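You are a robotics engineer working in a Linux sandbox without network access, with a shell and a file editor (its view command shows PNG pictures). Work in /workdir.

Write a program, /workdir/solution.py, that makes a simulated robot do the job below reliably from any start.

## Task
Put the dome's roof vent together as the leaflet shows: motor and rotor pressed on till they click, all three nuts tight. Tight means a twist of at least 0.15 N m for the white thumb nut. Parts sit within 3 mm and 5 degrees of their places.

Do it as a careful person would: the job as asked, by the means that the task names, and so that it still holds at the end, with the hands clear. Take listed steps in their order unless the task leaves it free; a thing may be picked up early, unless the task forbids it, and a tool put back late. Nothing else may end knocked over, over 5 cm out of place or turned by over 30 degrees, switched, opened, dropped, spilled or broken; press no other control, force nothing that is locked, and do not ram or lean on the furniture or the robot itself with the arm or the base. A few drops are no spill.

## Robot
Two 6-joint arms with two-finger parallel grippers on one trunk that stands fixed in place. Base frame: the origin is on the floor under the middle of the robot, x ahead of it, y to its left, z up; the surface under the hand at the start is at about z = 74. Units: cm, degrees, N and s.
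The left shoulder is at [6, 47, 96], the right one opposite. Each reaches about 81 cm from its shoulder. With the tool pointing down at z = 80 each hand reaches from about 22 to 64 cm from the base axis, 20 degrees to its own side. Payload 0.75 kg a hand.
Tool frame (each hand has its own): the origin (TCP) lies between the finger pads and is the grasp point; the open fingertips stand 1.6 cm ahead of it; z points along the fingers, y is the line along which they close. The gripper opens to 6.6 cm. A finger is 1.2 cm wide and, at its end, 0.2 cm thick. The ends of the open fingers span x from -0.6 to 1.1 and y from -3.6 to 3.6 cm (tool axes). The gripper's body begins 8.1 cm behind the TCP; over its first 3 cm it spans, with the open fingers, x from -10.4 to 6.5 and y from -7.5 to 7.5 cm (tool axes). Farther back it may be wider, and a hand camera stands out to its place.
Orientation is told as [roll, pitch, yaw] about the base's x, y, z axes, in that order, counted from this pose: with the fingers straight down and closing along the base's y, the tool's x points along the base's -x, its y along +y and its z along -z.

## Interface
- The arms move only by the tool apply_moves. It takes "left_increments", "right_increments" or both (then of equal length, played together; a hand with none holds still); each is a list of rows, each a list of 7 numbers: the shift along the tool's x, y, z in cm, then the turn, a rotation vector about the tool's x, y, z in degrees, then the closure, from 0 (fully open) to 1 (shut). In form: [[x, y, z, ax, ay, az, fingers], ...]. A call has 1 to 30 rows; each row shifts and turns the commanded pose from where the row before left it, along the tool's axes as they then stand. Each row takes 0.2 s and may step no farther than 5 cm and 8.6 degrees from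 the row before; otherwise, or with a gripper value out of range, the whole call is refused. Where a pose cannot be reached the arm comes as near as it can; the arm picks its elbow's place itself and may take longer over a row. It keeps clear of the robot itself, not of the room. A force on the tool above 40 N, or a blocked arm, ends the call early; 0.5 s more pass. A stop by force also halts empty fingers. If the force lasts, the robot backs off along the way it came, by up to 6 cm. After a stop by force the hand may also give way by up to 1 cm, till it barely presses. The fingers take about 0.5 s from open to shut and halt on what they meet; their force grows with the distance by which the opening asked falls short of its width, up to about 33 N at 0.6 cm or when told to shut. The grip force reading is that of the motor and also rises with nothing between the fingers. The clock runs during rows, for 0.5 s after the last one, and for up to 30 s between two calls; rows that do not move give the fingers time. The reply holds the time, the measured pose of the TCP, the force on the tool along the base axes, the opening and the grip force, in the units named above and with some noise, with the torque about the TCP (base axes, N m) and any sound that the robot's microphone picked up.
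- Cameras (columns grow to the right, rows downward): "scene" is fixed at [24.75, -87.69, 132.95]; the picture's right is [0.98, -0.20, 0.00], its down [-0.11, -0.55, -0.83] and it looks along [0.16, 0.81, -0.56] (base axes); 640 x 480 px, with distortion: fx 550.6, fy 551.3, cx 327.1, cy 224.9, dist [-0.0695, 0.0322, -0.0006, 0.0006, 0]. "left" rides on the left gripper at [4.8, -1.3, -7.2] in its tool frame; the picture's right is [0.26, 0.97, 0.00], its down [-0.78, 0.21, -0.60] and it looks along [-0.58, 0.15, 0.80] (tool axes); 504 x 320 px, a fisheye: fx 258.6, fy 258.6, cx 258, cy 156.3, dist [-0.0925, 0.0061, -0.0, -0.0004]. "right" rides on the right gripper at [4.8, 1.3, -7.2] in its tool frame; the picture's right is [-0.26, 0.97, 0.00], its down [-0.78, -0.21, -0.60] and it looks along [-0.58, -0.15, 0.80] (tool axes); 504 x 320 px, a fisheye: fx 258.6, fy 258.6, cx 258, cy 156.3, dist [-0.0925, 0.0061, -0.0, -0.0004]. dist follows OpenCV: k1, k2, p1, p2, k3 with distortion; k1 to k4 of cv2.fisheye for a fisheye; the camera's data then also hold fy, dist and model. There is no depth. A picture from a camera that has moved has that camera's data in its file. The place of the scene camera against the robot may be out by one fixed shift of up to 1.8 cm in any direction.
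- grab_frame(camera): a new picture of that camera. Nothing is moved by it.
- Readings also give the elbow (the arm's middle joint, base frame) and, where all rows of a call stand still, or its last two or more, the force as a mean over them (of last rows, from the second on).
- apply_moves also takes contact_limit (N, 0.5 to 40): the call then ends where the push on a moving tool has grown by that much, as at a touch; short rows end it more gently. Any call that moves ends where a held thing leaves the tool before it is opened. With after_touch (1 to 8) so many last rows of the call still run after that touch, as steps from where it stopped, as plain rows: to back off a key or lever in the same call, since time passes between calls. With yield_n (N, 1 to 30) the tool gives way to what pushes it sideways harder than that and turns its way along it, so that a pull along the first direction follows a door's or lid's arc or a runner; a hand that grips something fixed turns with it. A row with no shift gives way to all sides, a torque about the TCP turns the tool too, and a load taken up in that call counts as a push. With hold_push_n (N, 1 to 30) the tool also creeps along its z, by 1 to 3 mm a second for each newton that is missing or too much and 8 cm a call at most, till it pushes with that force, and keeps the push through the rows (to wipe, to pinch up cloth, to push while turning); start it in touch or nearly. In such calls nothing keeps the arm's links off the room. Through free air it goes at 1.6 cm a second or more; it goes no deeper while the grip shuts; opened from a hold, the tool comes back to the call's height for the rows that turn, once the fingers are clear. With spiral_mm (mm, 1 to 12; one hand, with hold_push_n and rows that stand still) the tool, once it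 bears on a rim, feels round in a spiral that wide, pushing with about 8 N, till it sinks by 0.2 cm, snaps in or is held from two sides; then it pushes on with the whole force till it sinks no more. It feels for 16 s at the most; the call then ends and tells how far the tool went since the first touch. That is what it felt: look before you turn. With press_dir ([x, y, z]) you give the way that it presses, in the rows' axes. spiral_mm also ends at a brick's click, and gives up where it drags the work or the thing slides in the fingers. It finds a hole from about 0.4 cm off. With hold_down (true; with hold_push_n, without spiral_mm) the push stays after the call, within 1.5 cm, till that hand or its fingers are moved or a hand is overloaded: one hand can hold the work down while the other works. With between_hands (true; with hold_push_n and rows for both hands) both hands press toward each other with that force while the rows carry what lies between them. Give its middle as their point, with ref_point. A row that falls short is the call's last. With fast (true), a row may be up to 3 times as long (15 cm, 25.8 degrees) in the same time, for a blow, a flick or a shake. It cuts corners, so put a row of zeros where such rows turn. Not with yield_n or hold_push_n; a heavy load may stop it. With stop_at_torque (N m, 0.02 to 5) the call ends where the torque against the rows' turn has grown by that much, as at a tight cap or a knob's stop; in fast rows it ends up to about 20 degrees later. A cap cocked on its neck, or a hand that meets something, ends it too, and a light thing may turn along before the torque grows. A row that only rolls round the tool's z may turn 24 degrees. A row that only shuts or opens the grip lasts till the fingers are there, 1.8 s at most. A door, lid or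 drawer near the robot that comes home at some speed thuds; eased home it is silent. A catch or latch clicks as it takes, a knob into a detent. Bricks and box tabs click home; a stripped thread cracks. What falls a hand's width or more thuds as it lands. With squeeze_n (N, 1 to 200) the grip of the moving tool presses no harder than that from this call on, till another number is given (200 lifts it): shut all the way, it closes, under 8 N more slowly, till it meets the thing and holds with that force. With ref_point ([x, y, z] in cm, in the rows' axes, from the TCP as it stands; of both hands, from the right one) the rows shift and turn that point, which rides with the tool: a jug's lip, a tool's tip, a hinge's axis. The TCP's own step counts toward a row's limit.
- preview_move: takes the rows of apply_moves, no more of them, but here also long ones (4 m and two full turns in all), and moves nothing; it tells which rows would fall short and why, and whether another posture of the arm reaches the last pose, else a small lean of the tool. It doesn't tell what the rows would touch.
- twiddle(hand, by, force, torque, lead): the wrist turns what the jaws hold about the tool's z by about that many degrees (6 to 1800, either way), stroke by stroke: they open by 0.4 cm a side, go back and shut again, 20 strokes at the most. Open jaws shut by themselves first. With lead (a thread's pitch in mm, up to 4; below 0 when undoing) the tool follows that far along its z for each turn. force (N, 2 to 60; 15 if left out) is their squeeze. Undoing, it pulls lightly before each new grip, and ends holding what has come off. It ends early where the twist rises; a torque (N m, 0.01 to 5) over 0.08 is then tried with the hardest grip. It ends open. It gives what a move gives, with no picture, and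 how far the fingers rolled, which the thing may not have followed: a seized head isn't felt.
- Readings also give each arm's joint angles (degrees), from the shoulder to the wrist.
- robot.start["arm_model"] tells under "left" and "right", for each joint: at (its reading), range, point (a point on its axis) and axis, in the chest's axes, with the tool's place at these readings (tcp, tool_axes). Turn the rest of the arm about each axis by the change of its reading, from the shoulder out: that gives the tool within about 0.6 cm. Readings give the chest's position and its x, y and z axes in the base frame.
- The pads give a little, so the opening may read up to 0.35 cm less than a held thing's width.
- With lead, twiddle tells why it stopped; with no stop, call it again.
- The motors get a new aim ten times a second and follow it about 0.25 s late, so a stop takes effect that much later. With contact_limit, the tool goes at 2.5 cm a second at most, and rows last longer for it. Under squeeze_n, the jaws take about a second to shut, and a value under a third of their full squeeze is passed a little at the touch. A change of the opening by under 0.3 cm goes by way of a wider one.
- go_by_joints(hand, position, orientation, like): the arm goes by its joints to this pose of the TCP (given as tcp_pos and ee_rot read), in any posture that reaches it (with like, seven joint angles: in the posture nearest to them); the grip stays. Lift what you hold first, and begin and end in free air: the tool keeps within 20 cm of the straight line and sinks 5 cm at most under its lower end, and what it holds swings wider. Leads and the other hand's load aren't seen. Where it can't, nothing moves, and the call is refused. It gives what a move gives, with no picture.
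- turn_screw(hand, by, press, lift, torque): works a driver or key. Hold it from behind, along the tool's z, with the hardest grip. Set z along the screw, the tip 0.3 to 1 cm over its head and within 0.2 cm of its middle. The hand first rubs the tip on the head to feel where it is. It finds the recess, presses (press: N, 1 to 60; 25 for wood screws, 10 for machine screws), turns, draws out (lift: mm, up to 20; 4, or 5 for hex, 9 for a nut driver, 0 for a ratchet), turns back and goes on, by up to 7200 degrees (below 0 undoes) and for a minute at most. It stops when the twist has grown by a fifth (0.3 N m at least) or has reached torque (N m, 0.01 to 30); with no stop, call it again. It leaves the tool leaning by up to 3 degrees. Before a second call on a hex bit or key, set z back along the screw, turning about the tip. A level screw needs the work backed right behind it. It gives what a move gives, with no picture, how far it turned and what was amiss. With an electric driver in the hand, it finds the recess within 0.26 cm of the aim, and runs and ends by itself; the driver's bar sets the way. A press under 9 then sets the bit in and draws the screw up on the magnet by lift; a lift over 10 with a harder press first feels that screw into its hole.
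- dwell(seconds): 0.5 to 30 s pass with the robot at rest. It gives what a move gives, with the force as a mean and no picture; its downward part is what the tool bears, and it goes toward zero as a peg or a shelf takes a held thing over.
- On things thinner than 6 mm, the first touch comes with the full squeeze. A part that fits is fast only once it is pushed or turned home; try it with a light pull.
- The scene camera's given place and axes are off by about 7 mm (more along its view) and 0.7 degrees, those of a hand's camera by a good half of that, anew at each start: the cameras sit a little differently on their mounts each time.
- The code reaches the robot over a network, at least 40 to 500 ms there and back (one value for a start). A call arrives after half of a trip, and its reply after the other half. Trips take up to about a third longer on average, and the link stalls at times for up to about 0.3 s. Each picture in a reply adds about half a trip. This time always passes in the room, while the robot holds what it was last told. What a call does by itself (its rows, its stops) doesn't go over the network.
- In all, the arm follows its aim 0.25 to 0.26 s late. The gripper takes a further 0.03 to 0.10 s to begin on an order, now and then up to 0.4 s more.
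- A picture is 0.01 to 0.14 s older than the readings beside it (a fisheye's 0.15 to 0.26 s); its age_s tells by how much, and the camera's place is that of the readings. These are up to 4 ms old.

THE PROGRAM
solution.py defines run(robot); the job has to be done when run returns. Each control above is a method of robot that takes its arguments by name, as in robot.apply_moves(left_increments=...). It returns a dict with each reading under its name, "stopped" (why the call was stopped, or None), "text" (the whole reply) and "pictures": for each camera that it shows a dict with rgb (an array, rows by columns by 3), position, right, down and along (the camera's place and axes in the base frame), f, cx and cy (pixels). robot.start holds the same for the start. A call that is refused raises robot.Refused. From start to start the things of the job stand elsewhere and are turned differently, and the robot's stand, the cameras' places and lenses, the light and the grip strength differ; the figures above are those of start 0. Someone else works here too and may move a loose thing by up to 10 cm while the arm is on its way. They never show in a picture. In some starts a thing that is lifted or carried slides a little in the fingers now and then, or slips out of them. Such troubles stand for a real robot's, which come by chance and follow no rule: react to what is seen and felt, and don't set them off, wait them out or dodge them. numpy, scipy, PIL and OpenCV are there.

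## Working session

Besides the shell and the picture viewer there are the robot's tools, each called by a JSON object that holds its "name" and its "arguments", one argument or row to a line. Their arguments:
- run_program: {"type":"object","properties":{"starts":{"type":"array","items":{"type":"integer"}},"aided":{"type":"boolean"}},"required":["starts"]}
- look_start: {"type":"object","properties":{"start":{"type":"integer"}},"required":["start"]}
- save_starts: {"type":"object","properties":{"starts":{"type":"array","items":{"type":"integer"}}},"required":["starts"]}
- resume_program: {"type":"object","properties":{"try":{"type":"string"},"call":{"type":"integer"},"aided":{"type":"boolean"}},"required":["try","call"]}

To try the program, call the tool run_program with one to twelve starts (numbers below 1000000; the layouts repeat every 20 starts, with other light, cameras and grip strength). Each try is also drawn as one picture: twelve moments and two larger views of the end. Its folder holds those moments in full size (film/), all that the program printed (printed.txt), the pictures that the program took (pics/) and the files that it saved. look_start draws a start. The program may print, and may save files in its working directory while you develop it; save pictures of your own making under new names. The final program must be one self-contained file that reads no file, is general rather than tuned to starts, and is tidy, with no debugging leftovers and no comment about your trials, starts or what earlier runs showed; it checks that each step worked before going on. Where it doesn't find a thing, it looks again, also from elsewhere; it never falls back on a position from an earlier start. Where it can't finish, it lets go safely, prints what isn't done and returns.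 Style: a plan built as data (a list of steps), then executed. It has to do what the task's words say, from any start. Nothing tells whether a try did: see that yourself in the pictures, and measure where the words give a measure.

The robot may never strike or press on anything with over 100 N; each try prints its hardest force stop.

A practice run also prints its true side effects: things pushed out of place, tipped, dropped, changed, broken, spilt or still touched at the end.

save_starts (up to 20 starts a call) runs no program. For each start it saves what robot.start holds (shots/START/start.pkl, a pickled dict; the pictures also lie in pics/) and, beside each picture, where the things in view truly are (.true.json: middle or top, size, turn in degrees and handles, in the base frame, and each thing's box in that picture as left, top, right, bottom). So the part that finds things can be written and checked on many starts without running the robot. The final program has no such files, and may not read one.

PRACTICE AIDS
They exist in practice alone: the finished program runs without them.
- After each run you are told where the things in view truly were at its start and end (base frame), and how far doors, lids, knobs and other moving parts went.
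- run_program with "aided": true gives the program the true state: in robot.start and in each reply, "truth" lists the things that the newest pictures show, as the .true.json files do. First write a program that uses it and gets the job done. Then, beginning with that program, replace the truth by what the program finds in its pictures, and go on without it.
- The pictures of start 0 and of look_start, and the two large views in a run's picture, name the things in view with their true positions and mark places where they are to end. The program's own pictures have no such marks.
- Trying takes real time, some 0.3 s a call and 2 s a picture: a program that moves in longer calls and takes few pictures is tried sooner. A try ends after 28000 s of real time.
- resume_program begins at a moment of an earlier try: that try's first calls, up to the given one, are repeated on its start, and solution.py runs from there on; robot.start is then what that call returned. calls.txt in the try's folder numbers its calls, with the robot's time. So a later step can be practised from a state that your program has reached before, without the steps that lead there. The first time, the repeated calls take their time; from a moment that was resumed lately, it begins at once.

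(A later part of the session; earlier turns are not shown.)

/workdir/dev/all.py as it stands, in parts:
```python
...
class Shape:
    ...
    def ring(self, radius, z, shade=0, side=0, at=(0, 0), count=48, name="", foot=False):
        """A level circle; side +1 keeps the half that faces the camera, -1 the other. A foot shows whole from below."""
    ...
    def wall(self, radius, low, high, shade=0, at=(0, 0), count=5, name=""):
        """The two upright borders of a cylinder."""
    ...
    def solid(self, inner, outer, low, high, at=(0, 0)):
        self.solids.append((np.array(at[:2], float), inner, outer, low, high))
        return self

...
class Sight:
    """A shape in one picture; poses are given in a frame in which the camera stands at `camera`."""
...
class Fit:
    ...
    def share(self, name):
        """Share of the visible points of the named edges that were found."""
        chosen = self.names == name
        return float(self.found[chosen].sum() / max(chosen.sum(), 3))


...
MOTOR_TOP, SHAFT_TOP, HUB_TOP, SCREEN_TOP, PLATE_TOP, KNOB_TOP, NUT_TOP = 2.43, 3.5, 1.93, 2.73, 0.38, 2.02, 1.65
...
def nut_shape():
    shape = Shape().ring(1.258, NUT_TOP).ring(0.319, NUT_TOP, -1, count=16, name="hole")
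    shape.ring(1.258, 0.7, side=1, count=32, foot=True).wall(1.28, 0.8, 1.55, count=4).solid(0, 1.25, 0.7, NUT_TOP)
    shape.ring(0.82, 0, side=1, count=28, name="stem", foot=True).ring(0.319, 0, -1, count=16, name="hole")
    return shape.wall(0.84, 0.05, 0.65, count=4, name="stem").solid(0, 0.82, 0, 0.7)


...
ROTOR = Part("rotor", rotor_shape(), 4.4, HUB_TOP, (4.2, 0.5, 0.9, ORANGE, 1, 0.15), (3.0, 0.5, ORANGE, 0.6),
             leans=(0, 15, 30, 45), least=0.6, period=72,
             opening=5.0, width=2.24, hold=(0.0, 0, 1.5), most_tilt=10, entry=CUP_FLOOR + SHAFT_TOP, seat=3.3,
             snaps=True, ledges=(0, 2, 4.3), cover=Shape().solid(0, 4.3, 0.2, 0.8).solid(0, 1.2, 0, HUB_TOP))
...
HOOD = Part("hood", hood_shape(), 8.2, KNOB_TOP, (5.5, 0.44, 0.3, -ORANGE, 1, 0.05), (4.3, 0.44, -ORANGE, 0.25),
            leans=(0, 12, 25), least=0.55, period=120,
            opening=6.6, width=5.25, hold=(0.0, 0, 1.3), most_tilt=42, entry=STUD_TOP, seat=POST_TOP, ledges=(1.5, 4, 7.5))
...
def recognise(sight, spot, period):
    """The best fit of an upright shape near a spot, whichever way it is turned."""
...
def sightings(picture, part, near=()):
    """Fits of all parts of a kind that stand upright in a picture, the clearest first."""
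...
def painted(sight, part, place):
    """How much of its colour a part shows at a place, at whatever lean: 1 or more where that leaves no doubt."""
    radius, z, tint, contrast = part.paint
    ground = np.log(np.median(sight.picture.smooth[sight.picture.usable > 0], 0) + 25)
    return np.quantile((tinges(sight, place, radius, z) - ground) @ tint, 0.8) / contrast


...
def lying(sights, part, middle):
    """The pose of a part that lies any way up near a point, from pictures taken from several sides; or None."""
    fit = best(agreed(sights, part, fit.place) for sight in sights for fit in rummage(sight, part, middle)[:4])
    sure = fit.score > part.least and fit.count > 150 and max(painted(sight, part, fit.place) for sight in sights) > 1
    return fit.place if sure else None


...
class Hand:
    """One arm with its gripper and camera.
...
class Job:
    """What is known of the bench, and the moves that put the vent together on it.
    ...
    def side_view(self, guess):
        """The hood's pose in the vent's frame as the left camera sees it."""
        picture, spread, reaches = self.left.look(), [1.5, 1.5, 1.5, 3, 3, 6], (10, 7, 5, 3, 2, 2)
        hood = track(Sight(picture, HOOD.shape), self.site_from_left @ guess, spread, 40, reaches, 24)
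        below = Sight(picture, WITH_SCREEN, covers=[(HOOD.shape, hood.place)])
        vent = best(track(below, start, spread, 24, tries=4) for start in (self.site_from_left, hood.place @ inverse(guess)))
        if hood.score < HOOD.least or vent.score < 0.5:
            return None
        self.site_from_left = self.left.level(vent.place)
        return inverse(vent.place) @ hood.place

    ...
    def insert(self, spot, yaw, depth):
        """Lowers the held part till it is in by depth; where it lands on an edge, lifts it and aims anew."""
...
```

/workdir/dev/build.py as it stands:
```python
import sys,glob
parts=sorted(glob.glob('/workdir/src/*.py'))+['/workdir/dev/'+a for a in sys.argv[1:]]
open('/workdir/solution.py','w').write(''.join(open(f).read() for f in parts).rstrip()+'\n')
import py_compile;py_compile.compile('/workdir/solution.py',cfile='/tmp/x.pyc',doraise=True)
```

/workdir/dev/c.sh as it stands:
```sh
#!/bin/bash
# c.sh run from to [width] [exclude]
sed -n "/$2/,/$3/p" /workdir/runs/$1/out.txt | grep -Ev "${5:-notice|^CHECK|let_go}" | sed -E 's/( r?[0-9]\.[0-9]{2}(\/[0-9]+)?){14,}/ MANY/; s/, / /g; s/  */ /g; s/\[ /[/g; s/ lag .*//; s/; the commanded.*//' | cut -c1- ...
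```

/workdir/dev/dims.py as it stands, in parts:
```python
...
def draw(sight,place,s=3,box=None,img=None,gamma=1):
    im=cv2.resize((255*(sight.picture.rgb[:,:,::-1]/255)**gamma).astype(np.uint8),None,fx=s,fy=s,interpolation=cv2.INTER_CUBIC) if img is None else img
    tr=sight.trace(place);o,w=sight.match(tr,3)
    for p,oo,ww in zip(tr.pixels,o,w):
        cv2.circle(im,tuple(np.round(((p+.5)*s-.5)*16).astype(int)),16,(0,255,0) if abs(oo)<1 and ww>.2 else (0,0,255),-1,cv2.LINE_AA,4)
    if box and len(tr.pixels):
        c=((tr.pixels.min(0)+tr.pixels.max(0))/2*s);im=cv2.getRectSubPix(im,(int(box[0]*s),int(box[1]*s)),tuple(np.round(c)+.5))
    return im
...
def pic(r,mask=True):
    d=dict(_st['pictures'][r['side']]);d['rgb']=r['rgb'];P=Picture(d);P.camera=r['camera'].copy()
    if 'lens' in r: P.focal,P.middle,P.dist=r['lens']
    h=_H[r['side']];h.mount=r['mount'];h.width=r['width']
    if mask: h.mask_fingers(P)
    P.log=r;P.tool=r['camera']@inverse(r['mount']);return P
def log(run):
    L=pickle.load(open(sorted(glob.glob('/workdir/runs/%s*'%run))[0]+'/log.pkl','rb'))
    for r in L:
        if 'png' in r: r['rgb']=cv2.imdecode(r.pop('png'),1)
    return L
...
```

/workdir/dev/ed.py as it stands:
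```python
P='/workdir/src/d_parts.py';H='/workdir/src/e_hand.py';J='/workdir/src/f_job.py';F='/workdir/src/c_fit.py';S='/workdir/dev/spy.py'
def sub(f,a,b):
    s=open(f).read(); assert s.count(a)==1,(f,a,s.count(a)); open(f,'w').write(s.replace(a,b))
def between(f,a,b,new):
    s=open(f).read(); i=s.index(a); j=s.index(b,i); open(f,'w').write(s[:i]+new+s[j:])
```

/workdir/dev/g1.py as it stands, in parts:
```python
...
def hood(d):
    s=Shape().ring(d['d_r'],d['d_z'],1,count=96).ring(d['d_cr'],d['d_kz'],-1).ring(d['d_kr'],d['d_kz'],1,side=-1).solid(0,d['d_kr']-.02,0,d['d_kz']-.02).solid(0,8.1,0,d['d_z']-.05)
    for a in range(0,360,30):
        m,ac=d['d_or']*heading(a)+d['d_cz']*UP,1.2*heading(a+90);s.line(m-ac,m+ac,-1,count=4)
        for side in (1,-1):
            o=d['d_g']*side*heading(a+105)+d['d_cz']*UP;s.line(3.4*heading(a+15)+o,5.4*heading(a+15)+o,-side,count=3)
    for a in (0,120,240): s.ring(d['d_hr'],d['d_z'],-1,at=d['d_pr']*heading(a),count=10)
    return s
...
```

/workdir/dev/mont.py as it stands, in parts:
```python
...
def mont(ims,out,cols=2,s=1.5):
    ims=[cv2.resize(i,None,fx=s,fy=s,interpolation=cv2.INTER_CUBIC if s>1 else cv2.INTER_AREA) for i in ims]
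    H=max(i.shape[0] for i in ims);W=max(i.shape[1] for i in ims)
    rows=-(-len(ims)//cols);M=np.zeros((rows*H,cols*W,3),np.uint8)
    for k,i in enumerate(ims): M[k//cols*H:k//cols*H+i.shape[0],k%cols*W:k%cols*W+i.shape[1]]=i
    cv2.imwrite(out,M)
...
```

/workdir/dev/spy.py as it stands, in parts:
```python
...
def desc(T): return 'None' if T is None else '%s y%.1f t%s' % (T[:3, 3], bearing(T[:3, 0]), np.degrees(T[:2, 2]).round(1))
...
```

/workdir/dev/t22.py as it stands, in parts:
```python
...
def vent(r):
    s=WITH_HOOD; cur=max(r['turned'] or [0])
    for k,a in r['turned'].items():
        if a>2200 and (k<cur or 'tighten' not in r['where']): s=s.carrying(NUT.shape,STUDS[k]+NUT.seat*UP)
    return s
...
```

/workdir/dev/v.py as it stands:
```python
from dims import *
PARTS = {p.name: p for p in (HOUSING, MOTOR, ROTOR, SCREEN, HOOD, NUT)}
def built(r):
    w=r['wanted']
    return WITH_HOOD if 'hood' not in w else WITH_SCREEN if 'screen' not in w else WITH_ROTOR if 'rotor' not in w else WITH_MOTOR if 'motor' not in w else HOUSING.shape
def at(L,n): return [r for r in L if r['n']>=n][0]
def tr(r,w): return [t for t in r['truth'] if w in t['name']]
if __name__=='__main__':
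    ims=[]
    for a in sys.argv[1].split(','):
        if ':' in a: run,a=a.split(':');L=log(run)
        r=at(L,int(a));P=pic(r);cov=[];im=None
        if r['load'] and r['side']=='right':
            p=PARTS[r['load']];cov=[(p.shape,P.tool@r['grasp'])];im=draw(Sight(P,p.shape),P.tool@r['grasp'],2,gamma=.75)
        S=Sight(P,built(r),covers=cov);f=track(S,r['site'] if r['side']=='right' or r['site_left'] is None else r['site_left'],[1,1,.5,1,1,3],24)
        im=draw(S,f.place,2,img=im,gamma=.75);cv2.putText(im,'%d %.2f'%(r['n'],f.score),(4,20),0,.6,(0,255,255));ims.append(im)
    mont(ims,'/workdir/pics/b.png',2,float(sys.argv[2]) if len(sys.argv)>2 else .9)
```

```bash
cd /workdir && python3 - <<'EOF'
import glob,re
R=[]
for f in glob.glob('runs/05[01]*/out.txt')+glob.glob('runs/04[0-4]*/out.txt')+glob.glob('runs/03[5-9]*/out.txt'):
    on=False
    for l in open(f):
        if l.startswith('=='): on='hood' in l
        if on and re.search(r' (gauge|sits) ',l):
            s=[float(x) for x in re.findall(r'(\d\.\d\d)/\d+',l)]
            if len(s)>=3:
                h=s[1:-2] if 'gauge' in l else s[:-2]
                if h: R.append((max(h),max(s[-2:]),f.split('/')[1],l.split()[0],l.split()[1]))
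R.sort();print(len(R),R[:22]);R.sort(key=lambda r:r[1]);print(R[:12])
EOF
```

```text
390 [(0.27, 0.36, '038_start101', '228', 'gauge'), (0.28, 0.46, '038_start101', '207', 'sits'), (0.28, 0.64, '038_start101', '245', 'sits'), (0.31, 0.62, '050_start234', '119', 'sits'), (0.32, 0.73, '042_start170', '130', 'sits'), (0.33, 0.45, '051_start247', '107', 'sits'), (0.33, 0.66, '050_start234', '172', 'sits'), (0.35, 0.59, '038_start101', '194', 'gauge'), (0.35, 0.62, '041_start145', '192', 'sits'), (0.35, 0.93, '041_start145', '117', 'sits'), (0.36, 0.58, '041_start145', '144', 'sits'), (0.52, 0.57, '038_start101', '260', 'gauge'), (0.55, 0.69, '042_start149', '161', 'gauge'), (0.56, 0.61, '051_start240', '129', 'gauge'), (0.58, 0.61, '050_start234', '198', 'gauge'), (0.58, 0.73, '042_start166', '151', 'gauge'), (0.59, 0.57, '051_start247', '136', 'gauge'), (0.59, 0.6, '042_start166', '118', 'gauge'), (0.59, 0.68, '041_start141', '165', 'gauge'), (0.6, 0.69, '051_start244', '136', 'gauge'), (0.6, 0.73, '042_start165', '156', 'gauge'), (0.6, 0.76, '041_start143', '161', 'gauge')]
[(0.27, 0.36, '038_start101', '228', 'gauge'), (0.33, 0.45, '051_start247', '107', 'sits'), (0.28, 0.46, '038_start101', '207', 'sits'), (0.68, 0.56, '038_start109', '147', 'gauge'), (0.52, 0.57, '038_start101', '260', 'gauge'), (0.59, 0.57, '051_start247', '136', 'gauge'), (0.61, 0.57, '051_start247', '133', 'gauge'), (0.67, 0.57, '038_start105', '112', 'gauge'), (0.36, 0.58, '041_start145', '144', 'sits'), (0.63, 0.58, '042_start165', '136', 'gauge'), (0.65, 0.58, '037_start58', '145', 'gauge'), (0.67, 0.58, '040_start136', '131', 'gauge')]
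```

```bash
cd /workdir && cat > /tmp/e3.py <<'EOF'
import sys; sys.path.insert(0,'/workdir/dev')
from ed import *
sub(F,'max(chosen.sum(), 3)','max(chosen.sum(), 10)')
sub(J,'if hood.score < HOOD.least or vent.score < 0.5:','if min(hood.score, vent.score) < 0.47:')
sub(P,'''shape.ring(1.258, 0.7, side=1, count=32, foot=True).wall(1.28, 0.8, 1.55, count=4).solid(0, 1.25, 0.7, NUT_TOP)''',
'''shape.ring(1.25, 0.64, side=1, count=32, foot=True).wall(1.29, 0.8, 1.55, count=4).solid(0, 1.25, 0.64, NUT_TOP)''')
sub(P,'''shape.wall(0.84, 0.05, 0.65, count=4, name="stem")''','''shape.wall(0.84, 0.05, 0.58, count=4, name="stem")''')
sub(P,'''    sure = fit.score > part.least and fit.count > 150 and max(painted(sight, part, fit.place) for sight in sights) > 1
    return fit.place if sure else None''','''    coloured = max(painted(sight, part, fit.place) for sight in sights) > 1
    return fit.place if coloured and fit.score > min(part.least, 0.61) and fit.count > 150 else None''')
EOF
python3 /tmp/e3.py; cd dev; python3 t17.py nut | tail -3; cd ..; cat > dev/opt_drop.py <<'EOF'
ATTEMPTS = 6; LAST = 2; LATE = 0.72; SEED = 1
def DROPS(rng):
    return {'motor': 1, 'rotor': 1}
_seek = Job.seek; SEEKS = [0]
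def views(self, hands, _v=Job.views):
    SEEKS[0] += len(hands) == 2
    if SEEKS[0] > 3: raise RuntimeError('end')
    return _v(self, hands)
Job.views = views
_deaf = Hand.call
def call(self, control, **k):
    c = self.clicks; r = _deaf(self, control, **k); self.clicks = min(c, self.clicks); return r
Hand.call = call
EOF
python3 dev/build.py spy.py drop.py opt_drop.py
```

```text
nut 323 [0.74, 0.75, 0.76, 0.76, 0.77] 0.88 65
   miss 5 [(40, '026_44/21'), (17, '037_53/432'), (40, '038_105/3'), (41, '038_108/11'), (29, '038_108/11')]
   false 1 [(0.72, '038_115/23', [54.0, 5.0, 74.0])]
```

{"name": "run_program", "arguments": {
  "starts": [251,252,253,254,255,256,257,258,259,260],
  "aided": true
}}

```text
start 251: the program ran to its end; ended at 214 s after 157 calls; force stops 0; side effects: none; picture: runs/052_start251/film.png
truly, at the start (base frame, cm): vent housing middle [49.2, -13.1, 77.8], turned -90.0 degrees; insect screen middle [50.4, -36.2, 75.4], turned -82.0 degrees; solar hood middle [50.7, 5.8, 75.0], turned -90.0 degrees; fan motor middle [29.4, -21.7, 75.7], turned -56.0 degrees; fan rotor middle [34.0, -30.4, 75.0], turned -87.0 degrees; white thumb nut middle [32.7, 9.7, 74.8], turned -98.0 degrees; white thumb nut middle [28.4, 0.5, 74.8], turned -92.0 degrees; white thumb nut middle [38.4, -2.9, 74.8], turned -113.0 degrees; green mosaic pane middle [54.7, -52.9, 79.4], turned 0.0 degrees; brass post middle [40.7, -59.2, 79.8], turned -90.0 degrees; vent leaflet middle [72.0, -31.2, 87.3], turned -90.0 degrees; brass post middle [35.7, -59.2, 79.8], turned -90.0 degrees; yellow mosaic pane middle [54.7, -56.5, 79.4], turned 0.0 degrees; purple mosaic pane middle [54.7, -60.1, 79.4], turned 0.0 degrees; brass post middle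 [40.7, -64.2, 79.8], turned -90.0 degrees; brass post middle [35.7, -64.2, 79.8], turned -90.0 degrees
truly, at the end (base frame, cm): vent housing middle [49.1, -13.1, 77.8], turned -90.0 degrees; insect screen middle [50.4, -36.2, 75.4], turned -82.0 degrees; solar hood middle [50.7, 5.8, 75.0], turned -90.0 degrees; fan motor middle [49.1, -13.1, 76.5], turned -58.0 degrees; fan rotor middle [35.1, -19.8, 75.0], turned -72.0 degrees; white thumb nut middle [32.7, 9.7, 74.8], turned -98.0 degrees; white thumb nut middle [28.4, 0.5, 74.8], turned -92.0 degrees; white thumb nut middle [38.4, -2.9, 74.8], turned -113.0 degrees; vent leaflet middle [72.0, -31.2, 87.3], turned -90.0 degrees; green mosaic pane middle [54.7, -52.9, 79.4], turned 0.0 degrees; dome door middle [33.8, 69.4, 100.2], turned to 0.0 degrees (shut 0.0, open 95.0); yellow mosaic pane middle [54.7, -56.5, 79.4], turned 0.0 degrees
truly, parts that move: dome door turns from 0 (shut) to 95 (open) degrees: 0 at the start, 0 to 0 on the way, 0 at the end
press the rotor onto the shaft till it clicks: the fingers did not close on the rotor
RuntimeError: end
 real 400 cpu 60

start 252: the program ran to its end; ended at 745 s after 278 calls; force stops 0; side effects: none; picture: runs/052_start252/film.png
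truly, at the start (base frame, cm): vent housing middle [48.2, -14.1, 77.8], turned -90.0 degrees; insect screen middle [50.5, -33.8, 75.4], turned -67.0 degrees; solar hood middle [50.7, 5.8, 75.0], turned -90.0 degrees; fan motor middle [32.6, -20.0, 75.7], turned -110.0 degrees; fan rotor middle [35.9, -35.1, 75.0], turned -113.0 degrees; white thumb nut middle [33.8, 8.9, 74.8], turned -106.0 degrees; white thumb nut middle [33.8, 0.9, 74.8], turned -124.0 degrees; white thumb nut middle [29.4, -5.9, 74.8], turned -128.0 degrees; brass post middle [35.7, -59.2, 79.8], turned -90.0 degrees; brass post middle [40.7, -59.2, 79.8], turned -90.0 degrees; green mosaic pane middle [54.7, -52.9, 79.4], turned 0.0 degrees; vent leaflet middle [72.0, -31.2, 87.3], turned -90.0 degrees; yellow mosaic pane middle [54.7, -56.5, 79.4], turned 0.0 degrees; brass post middle [35.7, -64.2, 79.8], turned -90.0 degrees; brass post middle [40.7, -64.2, 79.8], turned -90.0 degrees; purple mosaic pane middle [54.7, -60.1, 79.4], turned 0.0 degrees
truly, at the end (base frame, cm): vent housing middle [48.3, -14.0, 77.8], turned -90.0 degrees; insect screen middle [50.5, -33.8, 75.4], turned -67.0 degrees; solar hood middle [50.7, 5.8, 75.0], turned -90.0 degrees; fan motor middle [50.8, -12.9, 76.1], turned 99.0 degrees; fan rotor middle [35.9, -35.1, 75.0], turned -113.0 degrees; white thumb nut middle [33.8, 8.9, 74.8], turned -106.0 degrees; white thumb nut middle [33.8, 0.9, 74.8], turned -124.0 degrees; white thumb nut middle [29.4, -5.9, 74.8], turned -128.0 degrees; vent leaflet middle [72.0, -31.2, 87.3], turned -90.0 degrees; green mosaic pane middle [54.7, -52.9, 79.4], turned 0.0 degrees; dome door middle [33.8, 69.4, 100.2], turned to 0.0 degrees (shut 0.0, open 95.0); yellow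 mosaic pane middle [54.7, -56.5, 79.4], turned 0.0 degrees; brass post middle [40.7, -59.2, 79.8], turned -90.0 degrees
truly, parts that move: dome door turns from 0 (shut) to 95 (open) degrees: 0 at the start, 0 to 0 on the way, 0 at the end
press the motor into its cup till it clicks: no motor was found
RuntimeError: end
 real 1091 cpu 331

start 253: the program ran to its end; ended at 191 s after 161 calls; force stops 0; side effects: none; picture: runs/052_start253/film.png
truly, at the start (base frame, cm): vent housing middle [48.3, -13.6, 77.8], turned -81.0 degrees; insect screen middle [51.2, -33.7, 75.4], turned -85.0 degrees; solar hood middle [50.7, 5.8, 75.0], turned -90.0 degrees; fan motor middle [30.3, -18.9, 75.7], turned -52.0 degrees; fan rotor middle [35.1, -30.9, 75.0], turned -106.0 degrees; white thumb nut middle [29.9, 8.5, 74.8], turned -111.0 degrees; white thumb nut middle [30.4, 0.4, 74.8], turned -81.0 degrees; white thumb nut middle [30.8, -8.9, 74.8], turned -106.0 degrees; green mosaic pane middle [54.7, -52.9, 79.4], turned 0.0 degrees; brass post middle [40.7, -59.2, 79.8], turned -90.0 degrees; vent leaflet middle [72.0, -31.2, 87.3], turned -90.0 degrees; brass post middle [35.7, -59.2, 79.8], turned -90.0 degrees; yellow mosaic pane middle [54.7, -56.5, 79.4], turned 0.0 degrees; purple mosaic pane middle [54.7, -60.1, 79.4], turned 0.0 degrees; brass post middle [40.7, -64.2, 79.8], turned -90.0 degrees; brass post middle [35.7, -64.2, 79.8], turned -90.0 degrees
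truly, at the end (base frame, cm): vent housing middle [48.0, -14.0, 77.8], turned -81.0 degrees; insect screen middle [51.2, -33.7, 75.4], turned -85.0 degrees; solar hood middle [50.7, 5.8, 75.0], turned -90.0 degrees; fan motor middle [48.0, -14.0, 76.5], turned -52.0 degrees; fan rotor middle [27.7, -32.6, 75.0], turned 123.0 degrees; white thumb nut middle [29.9, 8.5, 74.8], turned -111.0 degrees; white thumb nut middle [30.4, 0.4, 74.8], turned -81.0 degrees; white thumb nut middle [30.8, -8.9, 74.8], turned -106.0 degrees; vent leaflet middle [72.0, -31.2, 87.3], turned -90.0 degrees; green mosaic pane middle [54.7, -52.9, 79.4], turned 0.0 degrees; dome door middle [33.8, 69.4, 100.2], turned to 0.0 degrees (shut 0.0, open 95.0); yellow mosaic pane middle [54.7, -56.5, 79.4], turned 0.0 degrees; brass post middle [40.7, -59.2, 79.8], turned -90.0 degrees
truly, parts that move: dome door turns from 0 (shut) to 95 (open) degrees: 0 at the start, 0 to 0 on the way, 0 at the end
press the rotor onto the shaft till it clicks: the fingers did not close on the rotor
RuntimeError: end
 real 333 cpu 40

start 254: the program ran to its end; ended at 269 s after 169 calls; force stops 0; side effects: none; picture: runs/052_start254/film.png
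truly, at the start (base frame, cm): vent housing middle [48.2, -14.2, 77.8], turned -90.0 degrees; insect screen middle [53.2, -34.1, 75.4], turned -89.0 degrees; solar hood middle [50.7, 5.8, 75.0], turned -90.0 degrees; fan motor middle [29.5, -11.5, 75.7], turned -65.0 degrees; fan rotor middle [35.7, -31.8, 75.0], turned -97.0 degrees; white thumb nut middle [30.9, 10.2, 74.8], turned -59.0 degrees; white thumb nut middle [30.3, 3.6, 74.8], turned -110.0 degrees; white thumb nut middle [35.6, -2.0, 74.8], turned -77.0 degrees; green mosaic pane middle [54.7, -52.9, 79.4], turned 0.0 degrees; vent leaflet middle [72.0, -31.2, 87.3], turned -90.0 degrees; yellow mosaic pane middle [54.7, -56.5, 79.4], turned 0.0 degrees; brass post middle [40.7, -59.2, 79.8], turned -90.0 degrees; brass post middle [35.7, -59.2, 79.8], turned -90.0 degrees; purple mosaic pane middle [54.7, -60.1, 79.4], turned 0.0 degrees; brass post middle [40.7, -64.2, 79.8], turned -90.0 degrees; purple mosaic pane middle [54.7, -63.7, 79.4], turned 0.0 degrees
truly, at the end (base frame, cm): vent housing middle [48.2, -14.3, 77.8], turned -90.0 degrees; insect screen middle [53.2, -34.1, 75.4], turned -89.0 degrees; solar hood middle [50.7, 5.8, 75.0], turned -90.0 degrees; fan motor middle [48.2, -14.3, 76.5], turned -112.0 degrees; fan rotor middle [48.1, -14.2, 78.3], turned -22.0 degrees; white thumb nut middle [30.9, 10.2, 74.8], turned -59.0 degrees; white thumb nut middle [30.3, 3.6, 74.8], turned -110.0 degrees; white thumb nut middle [35.6, -2.0, 74.8], turned -77.0 degrees; vent leaflet middle [72.0, -31.2, 87.3], turned -90.0 degrees; green mosaic pane middle [54.7, -52.9, 79.4], turned 0.0 degrees; dome door middle [33.8, 69.4, 100.2], turned to 0.0 degrees (shut 0.0, open 95.0);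 yellow mosaic pane middle [54.7, -56.5, 79.4], turned 0.0 degrees
truly, parts that move: dome door turns from 0 (shut) to 95 (open) degrees: 0 at the start, 0 to 0 on the way, 0 at the end
press the rotor onto the shaft till it clicks: the rotor left the fingers
The vent is put together.
 real 483 cpu 61

start 255: the program ran to its end; ended at 358 s after 198 calls; force stops 0; side effects: none; picture: runs/052_start255/film.png
truly, at the start (base frame, cm): vent housing middle [48.2, -14.2, 77.8], turned -90.0 degrees; insect screen middle [52.4, -35.4, 75.4], turned -89.0 degrees; solar hood middle [50.7, 5.8, 75.0], turned -90.0 degrees; fan motor middle [28.9, -17.8, 75.7], turned -101.0 degrees; fan rotor middle [36.1, -29.7, 75.0], turned -118.0 degrees; white thumb nut middle [31.7, 8.9, 74.8], turned -71.0 degrees; white thumb nut middle [29.6, -2.4, 74.8], turned -94.0 degrees; white thumb nut middle [37.2, -2.0, 74.8], turned -69.0 degrees; brass post middle [35.7, -59.2, 79.8], turned -90.0 degrees; brass post middle [40.7, -59.2, 79.8], turned -90.0 degrees; green mosaic pane middle [54.7, -52.9, 79.4], turned 0.0 degrees; yellow mosaic pane middle [54.7, -56.5, 79.4], turned 0.0 degrees; brass post middle [35.7, -64.2, 79.8], turned -90.0 degrees; vent leaflet middle [72.0, -31.2, 87.3], turned -90.0 degrees; brass post middle [40.7, -64.2, 79.8], turned -90.0 degrees; purple mosaic pane middle [54.7, -60.1, 79.4], turned 0.0 degrees
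truly, at the end (base frame, cm): vent housing middle [47.9, -14.6, 77.8], turned -90.0 degrees; insect screen middle [52.4, -35.4, 75.4], turned -89.0 degrees; solar hood middle [50.7, 5.8, 75.0], turned -90.0 degrees; fan motor middle [47.9, -14.6, 76.5], turned 105.0 degrees; fan rotor middle [36.1, -35.7, 75.0], turned 40.0 degrees; white thumb nut middle [31.7, 8.9, 74.8], turned -71.0 degrees; white thumb nut middle [29.6, -2.4, 74.8], turned -94.0 degrees; white thumb nut middle [37.2, -2.0, 74.8], turned -69.0 degrees; vent leaflet middle [72.0, -31.2, 87.3], turned -90.0 degrees; green mosaic pane middle [54.7, -52.9, 79.4], turned 0.0 degrees; dome door middle [33.8, 69.4, 100.2], turned to 0.0 degrees (shut 0.0, open 95.0); yellow mosaic pane middle [54.7, -56.5, 79.4], turned 0.0 degrees; brass post middle [40.7, -59.2, 79.8], turned -90.0 degrees
truly, parts that move: dome door turns from 0 (shut) to 95 (open) degrees: 0 at the start, 0 to 0 on the way, 0 at the end
press the rotor onto the shaft till it clicks: the fingers did not close on the rotor
RuntimeError: end
 real 628 cpu 122

start 256: the program ran to its end; ended at 376 s after 238 calls; force stops 0; side effects: none; picture: runs/052_start256/film.png
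truly, at the start (base frame, cm): vent housing middle [48.2, -14.2, 77.8], turned -90.0 degrees; insect screen middle [51.1, -34.4, 75.4], turned -67.0 degrees; solar hood middle [50.7, 5.8, 75.0], turned -90.0 degrees; fan motor middle [28.9, -18.7, 75.7], turned -60.0 degrees; fan rotor middle [34.3, -30.5, 75.0], turned -97.0 degrees; white thumb nut middle [29.4, -2.6, 74.8], turned -85.0 degrees; white thumb nut middle [31.6, 2.5, 74.8], turned -85.0 degrees; white thumb nut middle [36.3, -2.8, 74.8], turned -103.0 degrees; vent leaflet middle [72.0, -31.2, 87.3], turned -90.0 degrees; green mosaic pane middle [54.7, -52.9, 79.4], turned 0.0 degrees; yellow mosaic pane middle [54.7, -56.5, 79.4], turned 0.0 degrees; brass post middle [40.7, -59.2, 79.8], turned -90.0 degrees; brass post middle [35.7, -59.2, 79.8], turned -90.0 degrees; purple mosaic pane middle [54.7, -60.1, 79.4], turned 0.0 degrees; brass post middle [40.7, -64.2, 79.8], turned -90.0 degrees; brass post middle [35.7, -64.2, 79.8], turned -90.0 degrees
truly, at the end (base frame, cm): vent housing middle [47.9, -14.5, 77.8], turned -90.0 degrees; insect screen middle [51.1, -34.4, 75.4], turned -67.0 degrees; solar hood middle [50.7, 5.8, 75.0], turned -90.0 degrees; fan motor middle [47.9, -14.5, 76.5], turned -68.0 degrees; fan rotor middle [47.9, -14.4, 78.3], turned -94.0 degrees; white thumb nut middle [29.4, -2.6, 74.8], turned -85.0 degrees; white thumb nut middle [31.6, 2.5, 74.8], turned -85.0 degrees; white thumb nut middle [36.3, -2.8, 74.8], turned -103.0 degrees; vent leaflet middle [72.0, -31.2, 87.3], turned -90.0 degrees; green mosaic pane middle [54.7, -52.9, 79.4], turned 0.0 degrees; dome door middle [33.8, 69.4, 100.2], turned to 0.0 degrees (shut 0.0, open 95.0); yellow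 mosaic pane middle [54.7, -56.5, 79.4], turned 0.0 degrees
truly, parts that move: dome door turns from 0 (shut) to 95 (open) degrees: 0 at the start, 0 to 0 on the way, 0 at the end
press the rotor onto the shaft till it clicks: the rotor was lost from sight as the hand came down
The vent is put together.
 real 694 cpu 158

start 257: the program ran to its end; ended at 430 s after 210 calls; force stops 0; side effects: none; picture: runs/052_start257/film.png
truly, at the start (base frame, cm): vent housing middle [48.2, -14.2, 77.8], turned -90.0 degrees; insect screen middle [52.7, -34.8, 75.4], turned -86.0 degrees; solar hood middle [51.7, 5.3, 75.0], turned -93.0 degrees; fan motor middle [31.9, -22.0, 75.7], turned -71.0 degrees; fan rotor middle [36.7, -31.1, 75.0], turned -90.0 degrees; white thumb nut middle [32.1, 10.5, 74.8], turned -69.0 degrees; white thumb nut middle [28.3, -1.5, 74.8], turned -64.0 degrees; white thumb nut middle [33.9, -4.9, 74.8], turned -96.0 degrees; vent leaflet middle [72.0, -31.2, 87.3], turned -90.0 degrees; green mosaic pane middle [54.7, -52.9, 79.4], turned 0.0 degrees; brass post middle [35.7, -59.2, 79.8], turned -90.0 degrees; brass post middle [40.7, -59.2, 79.8], turned -90.0 degrees
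truly, at the end (base frame, cm): vent housing middle [47.9, -14.4, 77.8], turned -90.0 degrees; insect screen middle [52.7, -34.8, 75.4], turned -86.0 degrees; solar hood middle [51.7, 5.3, 75.0], turned -93.0 degrees; fan motor middle [47.9, -14.4, 76.5], turned -165.0 degrees; fan rotor middle [38.6, -24.7, 75.0], turned -44.0 degrees; white thumb nut middle [32.1, 10.5, 74.8], turned -69.0 degrees; white thumb nut middle [28.3, -1.5, 74.8], turned -64.0 degrees; white thumb nut middle [33.9, -4.9, 74.8], turned -96.0 degrees; vent leaflet middle [72.0, -31.2, 87.3], turned -90.0 degrees; green mosaic pane middle [54.7, -52.9, 79.4], turned 0.0 degrees; yellow mosaic pane middle [54.7, -56.5, 79.4], turned 0.0 degrees; dome door middle [33.8, 69.4, 100.2], turned to 0.0 degrees (shut 0.0, open 95.0); brass post middle [40.7, -59.2, 79.8], turned -90.0 degrees; brass post middle [35.7, -59.2, 79.8], turned -90.0 degrees
truly, parts that move: dome door turns from 0 (shut) to 95 (open) degrees: 0 at the start, 0 to 0 on the way, 0 at the end
press the rotor onto the shaft till it clicks: the fingers did not close on the rotor
RuntimeError: end
 real 745 cpu 148

start 258: the program ran to its end; ended at 452 s after 237 calls; force stops 0; side effects: none; picture: runs/052_start258/film.png
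truly, at the start (base frame, cm): vent housing middle [47.2, -14.0, 77.8], turned -69.0 degrees; insect screen middle [51.7, -37.2, 75.4], turned -76.0 degrees; solar hood middle [50.7, 5.8, 75.0], turned -90.0 degrees; fan motor middle [29.6, -17.3, 75.7], turned -70.0 degrees; fan rotor middle [35.3, -30.0, 75.0], turned -103.0 degrees; white thumb nut middle [37.3, 13.1, 74.8], turned -90.0 degrees; white thumb nut middle [29.8, 0.9, 74.8], turned -91.0 degrees; white thumb nut middle [33.9, -2.7, 74.8], turned -60.0 degrees
truly, at the end (base frame, cm): vent housing middle [47.2, -14.2, 77.8], turned -69.0 degrees; insect screen middle [51.7, -37.2, 75.4], turned -76.0 degrees; solar hood middle [50.7, 5.8, 75.0], turned -90.0 degrees; fan motor middle [47.2, -14.2, 76.5], turned -60.0 degrees; fan rotor middle [47.2, -14.1, 78.3], turned -81.0 degrees; white thumb nut middle [37.3, 13.1, 74.8], turned -90.0 degrees; white thumb nut middle [29.8, 0.9, 74.8], turned -91.0 degrees; white thumb nut middle [33.9, -2.7, 74.8], turned -60.0 degrees; vent leaflet middle [72.0, -31.2, 87.3], turned -90.0 degrees; green mosaic pane middle [54.7, -52.9, 79.4], turned 0.0 degrees; dome door middle [33.8, 69.4, 100.2], turned to 0.0 degrees (shut 0.0, open 95.0); yellow mosaic pane middle [54.7, -56.5, 79.4], turned 0.0 degrees
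truly, parts that move: dome door turns from 0 (shut) to 95 (open) degrees: 0 at the start, 0 to 0 on the way, 0 at the end
press the rotor onto the shaft till it clicks: the rotor left the fingers
The vent is put together.
 real 771 cpu 174

start 259: the program ran to its end; ended at 247 s after 180 calls; force stops 0; side effects: none; picture: runs/052_start259/film.png
truly, at the start (base frame, cm): vent housing middle [48.2, -14.2, 77.8], turned -90.0 degrees; insect screen middle [51.9, -34.4, 75.4], turned -73.0 degrees; solar hood middle [50.5, 5.4, 75.0], turned -89.0 degrees; fan motor middle [31.4, -22.5, 75.7], turned -57.0 degrees; fan rotor middle [34.1, -33.0, 75.0], turned -104.0 degrees; white thumb nut middle [34.8, 8.5, 74.8], turned -92.0 degrees; white thumb nut middle [34.7, 0.2, 74.8], turned -91.0 degrees; white thumb nut middle [28.3, -9.7, 74.8], turned -57.0 degrees; vent leaflet middle [72.0, -31.2, 87.3], turned -90.0 degrees; green mosaic pane middle [54.7, -52.9, 79.4], turned 0.0 degrees; brass post middle [40.7, -59.2, 79.8], turned -90.0 degrees; brass post middle [35.7, -59.2, 79.8], turned -90.0 degrees; yellow mosaic pane middle [54.7, -56.5, 79.4], turned 0.0 degrees; purple mosaic pane middle [54.7, -60.1, 79.4], turned 0.0 degrees; brass post middle [40.7, -64.2, 79.8], turned -90.0 degrees; brass post middle [35.7, -64.2, 79.8], turned -90.0 degrees
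truly, at the end (base frame, cm): vent housing middle [47.6, -14.5, 77.8], turned -90.0 degrees; insect screen middle [51.9, -34.4, 75.4], turned -73.0 degrees; solar hood middle [50.5, 5.4, 75.0], turned -89.0 degrees; fan motor middle [47.6, -14.5, 76.5], turned -76.0 degrees; fan rotor middle [47.7, -14.5, 78.3], turned -161.0 degrees; white thumb nut middle [34.8, 8.5, 74.8], turned -92.0 degrees; white thumb nut middle [34.7, 0.2, 74.8], turned -91.0 degrees; white thumb nut middle [28.3, -9.7, 74.8], turned -57.0 degrees; vent leaflet middle [72.0, -31.2, 87.3], turned -90.0 degrees; green mosaic pane middle [54.7, -52.9, 79.4], turned 0.0 degrees; dome door middle [33.8, 69.4, 100.2], turned to 0.0 degrees (shut 0.0, open 95.0); yellow mosaic pane middle [54.7, -56.5, 79.4], turned 0.0 degrees
truly, parts that move: dome door turns from 0 (shut) to 95 (open) degrees: 0 at the start, 0 to 0 on the way, 0 at the end
press the rotor onto the shaft till it clicks: the rotor left the fingers
The vent is put together.
 real 461 cpu 68

start 260: the program ran to its end; ended at 271 s after 181 calls; force stops 0; side effects: none; picture: runs/052_start260/film.png
truly, at the start (base frame, cm): vent housing middle [48.2, -14.2, 77.8], turned -90.0 degrees; insect screen middle [51.8, -35.2, 75.4], turned -86.0 degrees; solar hood middle [50.7, 5.8, 75.0], turned -90.0 degrees; fan motor middle [29.8, -17.8, 75.7], turned -105.0 degrees; fan rotor middle [36.7, -31.1, 75.0], turned -90.0 degrees; white thumb nut middle [29.5, 3.2, 74.8], turned -123.0 degrees; white thumb nut middle [28.7, -9.0, 74.8], turned -67.0 degrees; white thumb nut middle [34.9, -5.3, 74.8], turned -82.0 degrees; brass post middle [35.7, -59.2, 79.8], turned -90.0 degrees; brass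 post middle [40.7, -59.2, 79.8], turned -90.0 degrees; green mosaic pane middle [54.7, -52.9, 79.4], turned 0.0 degrees; vent leaflet middle [72.0, -31.2, 87.3], turned -90.0 degrees
truly, at the end (base frame, cm): vent housing middle [48.2, -14.2, 77.8], turned -90.0 degrees; insect screen middle [51.8, -35.2, 75.4], turned -86.0 degrees; solar hood middle [50.7, 5.8, 75.0], turned -90.0 degrees; fan motor middle [48.2, -14.2, 76.5], turned -107.0 degrees; fan rotor middle [34.9, -28.4, 75.0], turned -81.0 degrees; white thumb nut middle [29.5, 3.2, 74.8], turned -123.0 degrees; white thumb nut middle [28.7, -9.0, 74.8], turned -67.0 degrees; white thumb nut middle [34.9, -5.3, 74.8], turned -82.0 degrees; vent leaflet middle [72.0, -31.2, 87.3], turned -90.0 degrees; green mosaic pane middle [54.7, -52.9, 79.4], turned 0.0 degrees; dome door middle [33.8, 69.4, 100.2], turned to 0.0 degrees (shut 0.0, open 95.0); yellow mosaic pane middle [54.7, -56.5, 79.4], turned 0.0 degrees
truly, parts that move: dome door turns from 0 (shut) to 95 (open) degrees: 0 at the start, 0 to 0 on the way, 0 at the end
press the rotor onto the shaft till it clicks: the fingers did not close on the rotor
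RuntimeError: end
 real 426 cpu 53
```

```bash
cd /workdir && for s in 251 252 253 254 255 256 257 258 259 260; do echo "## $s"; grep -E '^[a-zA-Z]|comes_along' runs/052_start$s/out.txt | grep -v -E '^CHECK|^Not done|^Trace' | sed -E 's/, / /g; s/press the .* clicks: //; s/ G \[.*//' | cut -c1-100; done;  dev/c.sh 052_start260 "DROP rotor" "Traceb" 230 | head -14
```

```text
## 251
DROP motor 23 11/14 [31.5 -20.6 75.7] t0
the motor left the fingers
the motor was lost from sight as the hand came down
   110 comes_along True 0.83/79 0.75/195 0.39/199
DROP rotor 128 11/14 [35.1 -19.8 75.0] t180
the rotor left the fingers
the fingers did not close on the rotor
RuntimeError: end
## 252
DROP motor 21 7/11 [43.8 -15.9 79.9] t0
the motor left the fingers
the fingers did not close on the motor
   90 comes_along False 0.69/70 0.79/223 0.27/190
the motor left the fingers
no motor was found
no motor was found
RuntimeError: end
## 253
DROP motor 20 8/13 [36.7 -17.4 75.7] t0
the motor left the fingers
   91 comes_along True 0.84/71 0.78/203 0.78/203
DROP rotor 111 10/14 [27.7 -32.6 75.0] t180
the rotor left the fingers
the fingers did not close on the rotor
the fingers did not close on the rotor
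RuntimeError: end
## 254
DROP motor 22 10/13 [31.9 -11.6 75.7] t0
the motor left the fingers
   82 comes_along True 0.80/74 0.73/197 0.74/197
DROP rotor 103 9/14 [38.8 -16.1 76.4] t25
the rotor left the fingers
   128 comes_along False 0.79/75 0.77/45 0.26/112
   163 comes_along True 0.83/76 0.74/169 0.74/169
The vent is put together.
## 255
DROP motor 22 10/13 [30.2 -22.0 75.6] t90
the motor left the fingers
   131 comes_along True 0.87/74 0.77/189 0.77/189
DROP rotor 152 9/13 [35.9 -35.7 75.0] t180
the rotor left the fingers
the fingers did not close on the rotor
the fingers did not close on the rotor
RuntimeError: end
## 256
DROP motor 23 10/13 [35.9 -16.6 75.6] t90
the motor left the fingers
the motor left the fingers
   154 comes_along True 0.84/76 0.77/180 0.77/180
DROP rotor 176 12/14 [48.0 -14.5 78.7] t19
the rotor left the fingers
the rotor was lost from sight as the hand came down
   232 comes_along True 0.86/76 0.76/168 0.76/168
The vent is put together.
## 257
DROP motor 23 7/12 [33.0 -22.9 75.6] t90
the motor left the fingers
   132 comes_along True 0.79/71 0.77/195 0.76/195
DROP rotor 152 10/14 [38.2 -24.3 75.0] t180
the rotor left the fingers
the fingers did not close on the rotor
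the fingers did not close on the rotor
RuntimeError: end
## 258
DROP motor 36 9/14 [35.3 -21.3 75.6] t90
the motor left the fingers
   148 comes_along True 0.88/69 0.77/178 0.77/178
DROP rotor 169 10/13 [41.9 -21.6 76.5] t24
the rotor left the fingers
   195 comes_along False 0.81/72 0.98/37 0.37/136
   231 comes_along True 0.87/73 0.76/163 0.76/163
The vent is put together.
## 259
DROP motor 22 9/13 [33.2 -24.8 75.7] t0
the motor left the fingers
   93 comes_along True 0.90/71 0.74/212 0.74/212
DROP rotor 113 13/15 [46.2 -15.8 79.6] t20
the rotor left the fingers
   142 comes_along False 0.81/75 0.93/80 0.24/124
   174 comes_along True 0.89/78 0.75/185 0.75/185
The vent is put together.
## 260
DROP motor 20 10/13 [40.8 -16.5 76.3] t91
the motor left the fingers
   46 comes_along False 0.90/77 0.72/115 0.32/117
   105 comes_along True 0.83/79 0.74/182 0.75/182
DROP rotor 122 10/14 [34.9 -28.4 75.0] t180
the rotor left the fingers
the fingers did not close on the rotor
the fingers did not close on the rotor
the fingers did not close on the rotor
RuntimeError: end
DROP rotor 122 10/14 [34.9 -28.4 75.0] t180
press the rotor onto the shaft till it clicks: the rotor left the fingers
> 122 190.6 recover
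 125 overlook True 0.81/473 TRUE [48.2 -14.2 77.8] y-90 t0 b[-0. -0.1 2.6 -0.8]
 127 sits 0.81/283 TRUE [34.9 -28.4 75.0] y-81 t180 | [48.2 -14.2 77.8] y-90 t0 
 leads [] TRUE rotor [34.9 -28.4 75.0] y-81 t180
> 131 201.0 take rotor [34.87 -28.16 74.65] y-10.7 t[0. -0.]
 133 inspect [34.98 -27.93 75.2 ] y-10.6 t[-0.1 -0.1] r0.69 r0.69 TRUE [34.9 -28.4 75.0] y-81 t180 | [48.2 -14.2 77.8] y-90 t0 
 139 close_in RAISED 0.64/107 0.60/97 TRUE [34.9 -28.4 75.0] y-81 t180 | [48.2 -14.2 77.8] y-90 t0 
press the rotor onto the shaft till it clicks: the fingers did not close on the rotor
> 139 213.3 recover
 144 overlook True 0.79/476 TRUE [48.2 -14.2 77.8] y-90 t0 b[-0. -0.1 2.7 -0.9]
 146 sits 0.84/284 TRUE [34.9 -28.4 75.0] y-81 t180 | [48.2 -14.2 77.8] y-90 t0 
> 148 225.4 take rotor [34.9 -28.16 74.67] y-9.9 t[-0. -0.]
```

```bash
cd /workdir && cat src/a_geometry.py | sed -n 12,200p; cd dev && cat > t45.py <<'EOF'
from v import *
ims=[]
for run in (251,253,255,257,260):
    L=log('052_start%d'%run)
    for up in (0,1):
      R=[r for r in L if 'inspect' in r['where'] and 'motor' not in r['wanted'] and tr(r,'rotor') and (tr(r,'rotor')[0]['tilt']>170)==up]
      for r in R[:1]:
        P=pic(r);S=Sight(P,ROTOR.shape);t=tr(r,'rotor')[0]
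        F=sightings(P,ROTOR,[np.array([*t['centre'][:2],74])])
        f=F[0] if F else recognise(S,np.array([*t['centre'][:2],74]),72)
        print(run,up,r['n'],len(F),'%.2f hub %.2f'%(f.score,f.share('hub')),desc(f.place))
        if up or run==251: ims.append(draw(S,f.place,2,box=(200,170),gamma=.75))
mont(ims,'/workdir/pics/b.png',3,1)
EOF
python3 t45.py
```

```text
# ---------------------------------------------------------------- geometry

def turn(vector):
    """Rotation matrix of a rotation vector in degrees."""
    return Rotation.from_rotvec(np.radians(np.asarray(vector, float))).as_matrix()


def turn_of(matrix):
    """Rotation vector, in degrees, of a rotation matrix."""
    return Rotation.from_matrix(matrix[:3, :3]).as_rotvec(degrees=True)


def pose(position=(0, 0, 0), rotation=None):
    result = np.eye(4)
    result[:3, 3] = position
    if rotation is not None:
        result[:3, :3] = rotation
    return result


def inverse(frame):
    return pose(-frame[:3, :3].T @ frame[:3, 3], frame[:3, :3].T)


def apply(frame, points):
    return np.asarray(points, float) @ frame[:3, :3].T + frame[:3, 3]


def norm(vectors):
    return np.linalg.norm(vectors, axis=-1)


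def unit(vectors):
    return vectors / np.maximum(norm(vectors), 1e-9)[..., None]


def wrap(angle, period=360.0):
    return (angle + period / 2) % period - period / 2


def bearing(vector):
    return float(np.degrees(np.arctan2(vector[1], vector[0])))


def heading(angle):
    return np.array([np.cos(np.radians(angle)), np.sin(np.radians(angle)), 0.0])


def swing(source, target):
    """The shortest rotation that takes one unit vector to another."""
    axis = np.cross(source, target)
    return turn(unit(axis) * np.degrees(np.arctan2(norm(axis), source @ target)))


def lean_of(frame):
    """Angle between a frame's z axis and the z axis it is given in."""
    return float(np.degrees(np.arccos(np.clip(frame[2, 2], -1, 1))))


def apart(frame, other):
    """Distance between two frames as seen from above."""
    return float(norm(frame[:2, 3] - other[:2, 3]))


def gap(target, frame):
    """Shift (cm) and turn (degrees) from a frame to a target, along the base's axes."""
    return np.concatenate([target[:3, 3] - frame[:3, 3], turn_of(target[:3, :3] @ frame[:3, :3].T)])


def shifted(frame, shift, spin=(0, 0, 0)):
    """The frame moved along, and turned about, the base's axes."""
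    return pose(frame[:3, 3] + shift, turn(spin) @ frame[:3, :3])


def between(frame, target, step, angle):
    """Poses on the straight way to a target, at most step cm and angle degrees apart."""
    way = gap(target, frame)
    count = int(max(norm(way[:3]) / step, norm(way[3:]) / angle)) + 1
    return [shifted(frame, *np.split(way * index / count, 2)) for index in range(1, count + 1)]


def upright(frame):
    """The frame turned by the least angle that makes its z axis point up."""
    return pose(frame[:3, 3], swing(frame[:3, 2], UP) @ frame[:3, :3])


def steadied(frame):
    """The frame set upright if it leans by no more than a measuring error."""
    return upright(frame) if lean_of(frame) < 5 else frame


def hand_axes(yaw, tilt=0.0):
    """Tool axes with the fingers down, raised by tilt towards the direction yaw."""
    return turn([0, 0, yaw]) @ turn([0, -tilt, 0]) @ FINGERS_DOWN


251 0 118 1 0.87 hub 0.79 [ 34.163 -30.828  74.014] [ -0.202  -0.111 -14.945]
251 1 139 1 0.70 hub 0.21 [ 35.384 -20.209  75.193] [ 0.2   -0.133 -0.112]
253 0 99 1 0.88 hub 0.82 [ 34.376 -31.23   74.065] [ -0.126  -0.002 -36.7  ]
253 1 122 1 0.67 hub 0.12 [ 27.106 -32.596  75.182] [  0.09   -0.021 -24.313]
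255 0 138 1 0.87 hub 0.80 [ 36.492 -29.232  74.056] [ -0.128   0.04  -42.005]
255 1 163 1 0.69 hub 0.16 [ 36.58  -35.059  75.207] [  0.068  -0.176 -29.22 ]
257 0 140 1 0.85 hub 0.75 [ 37.042 -31.753  74.053] [ -0.085  -0.099 -17.387]
257 1 163 1 0.70 hub 0.19 [ 38.776 -24.917  75.215] [ 0.107 -0.282 28.239]
260 0 113 1 0.87 hub 0.80 [ 36.623 -30.7    74.04 ] [ -0.286   0.01  -19.194]
260 1 133 1 0.69 hub 0.17 [ 34.986 -27.928  75.182] [  0.171  -0.13  -10.633]
```

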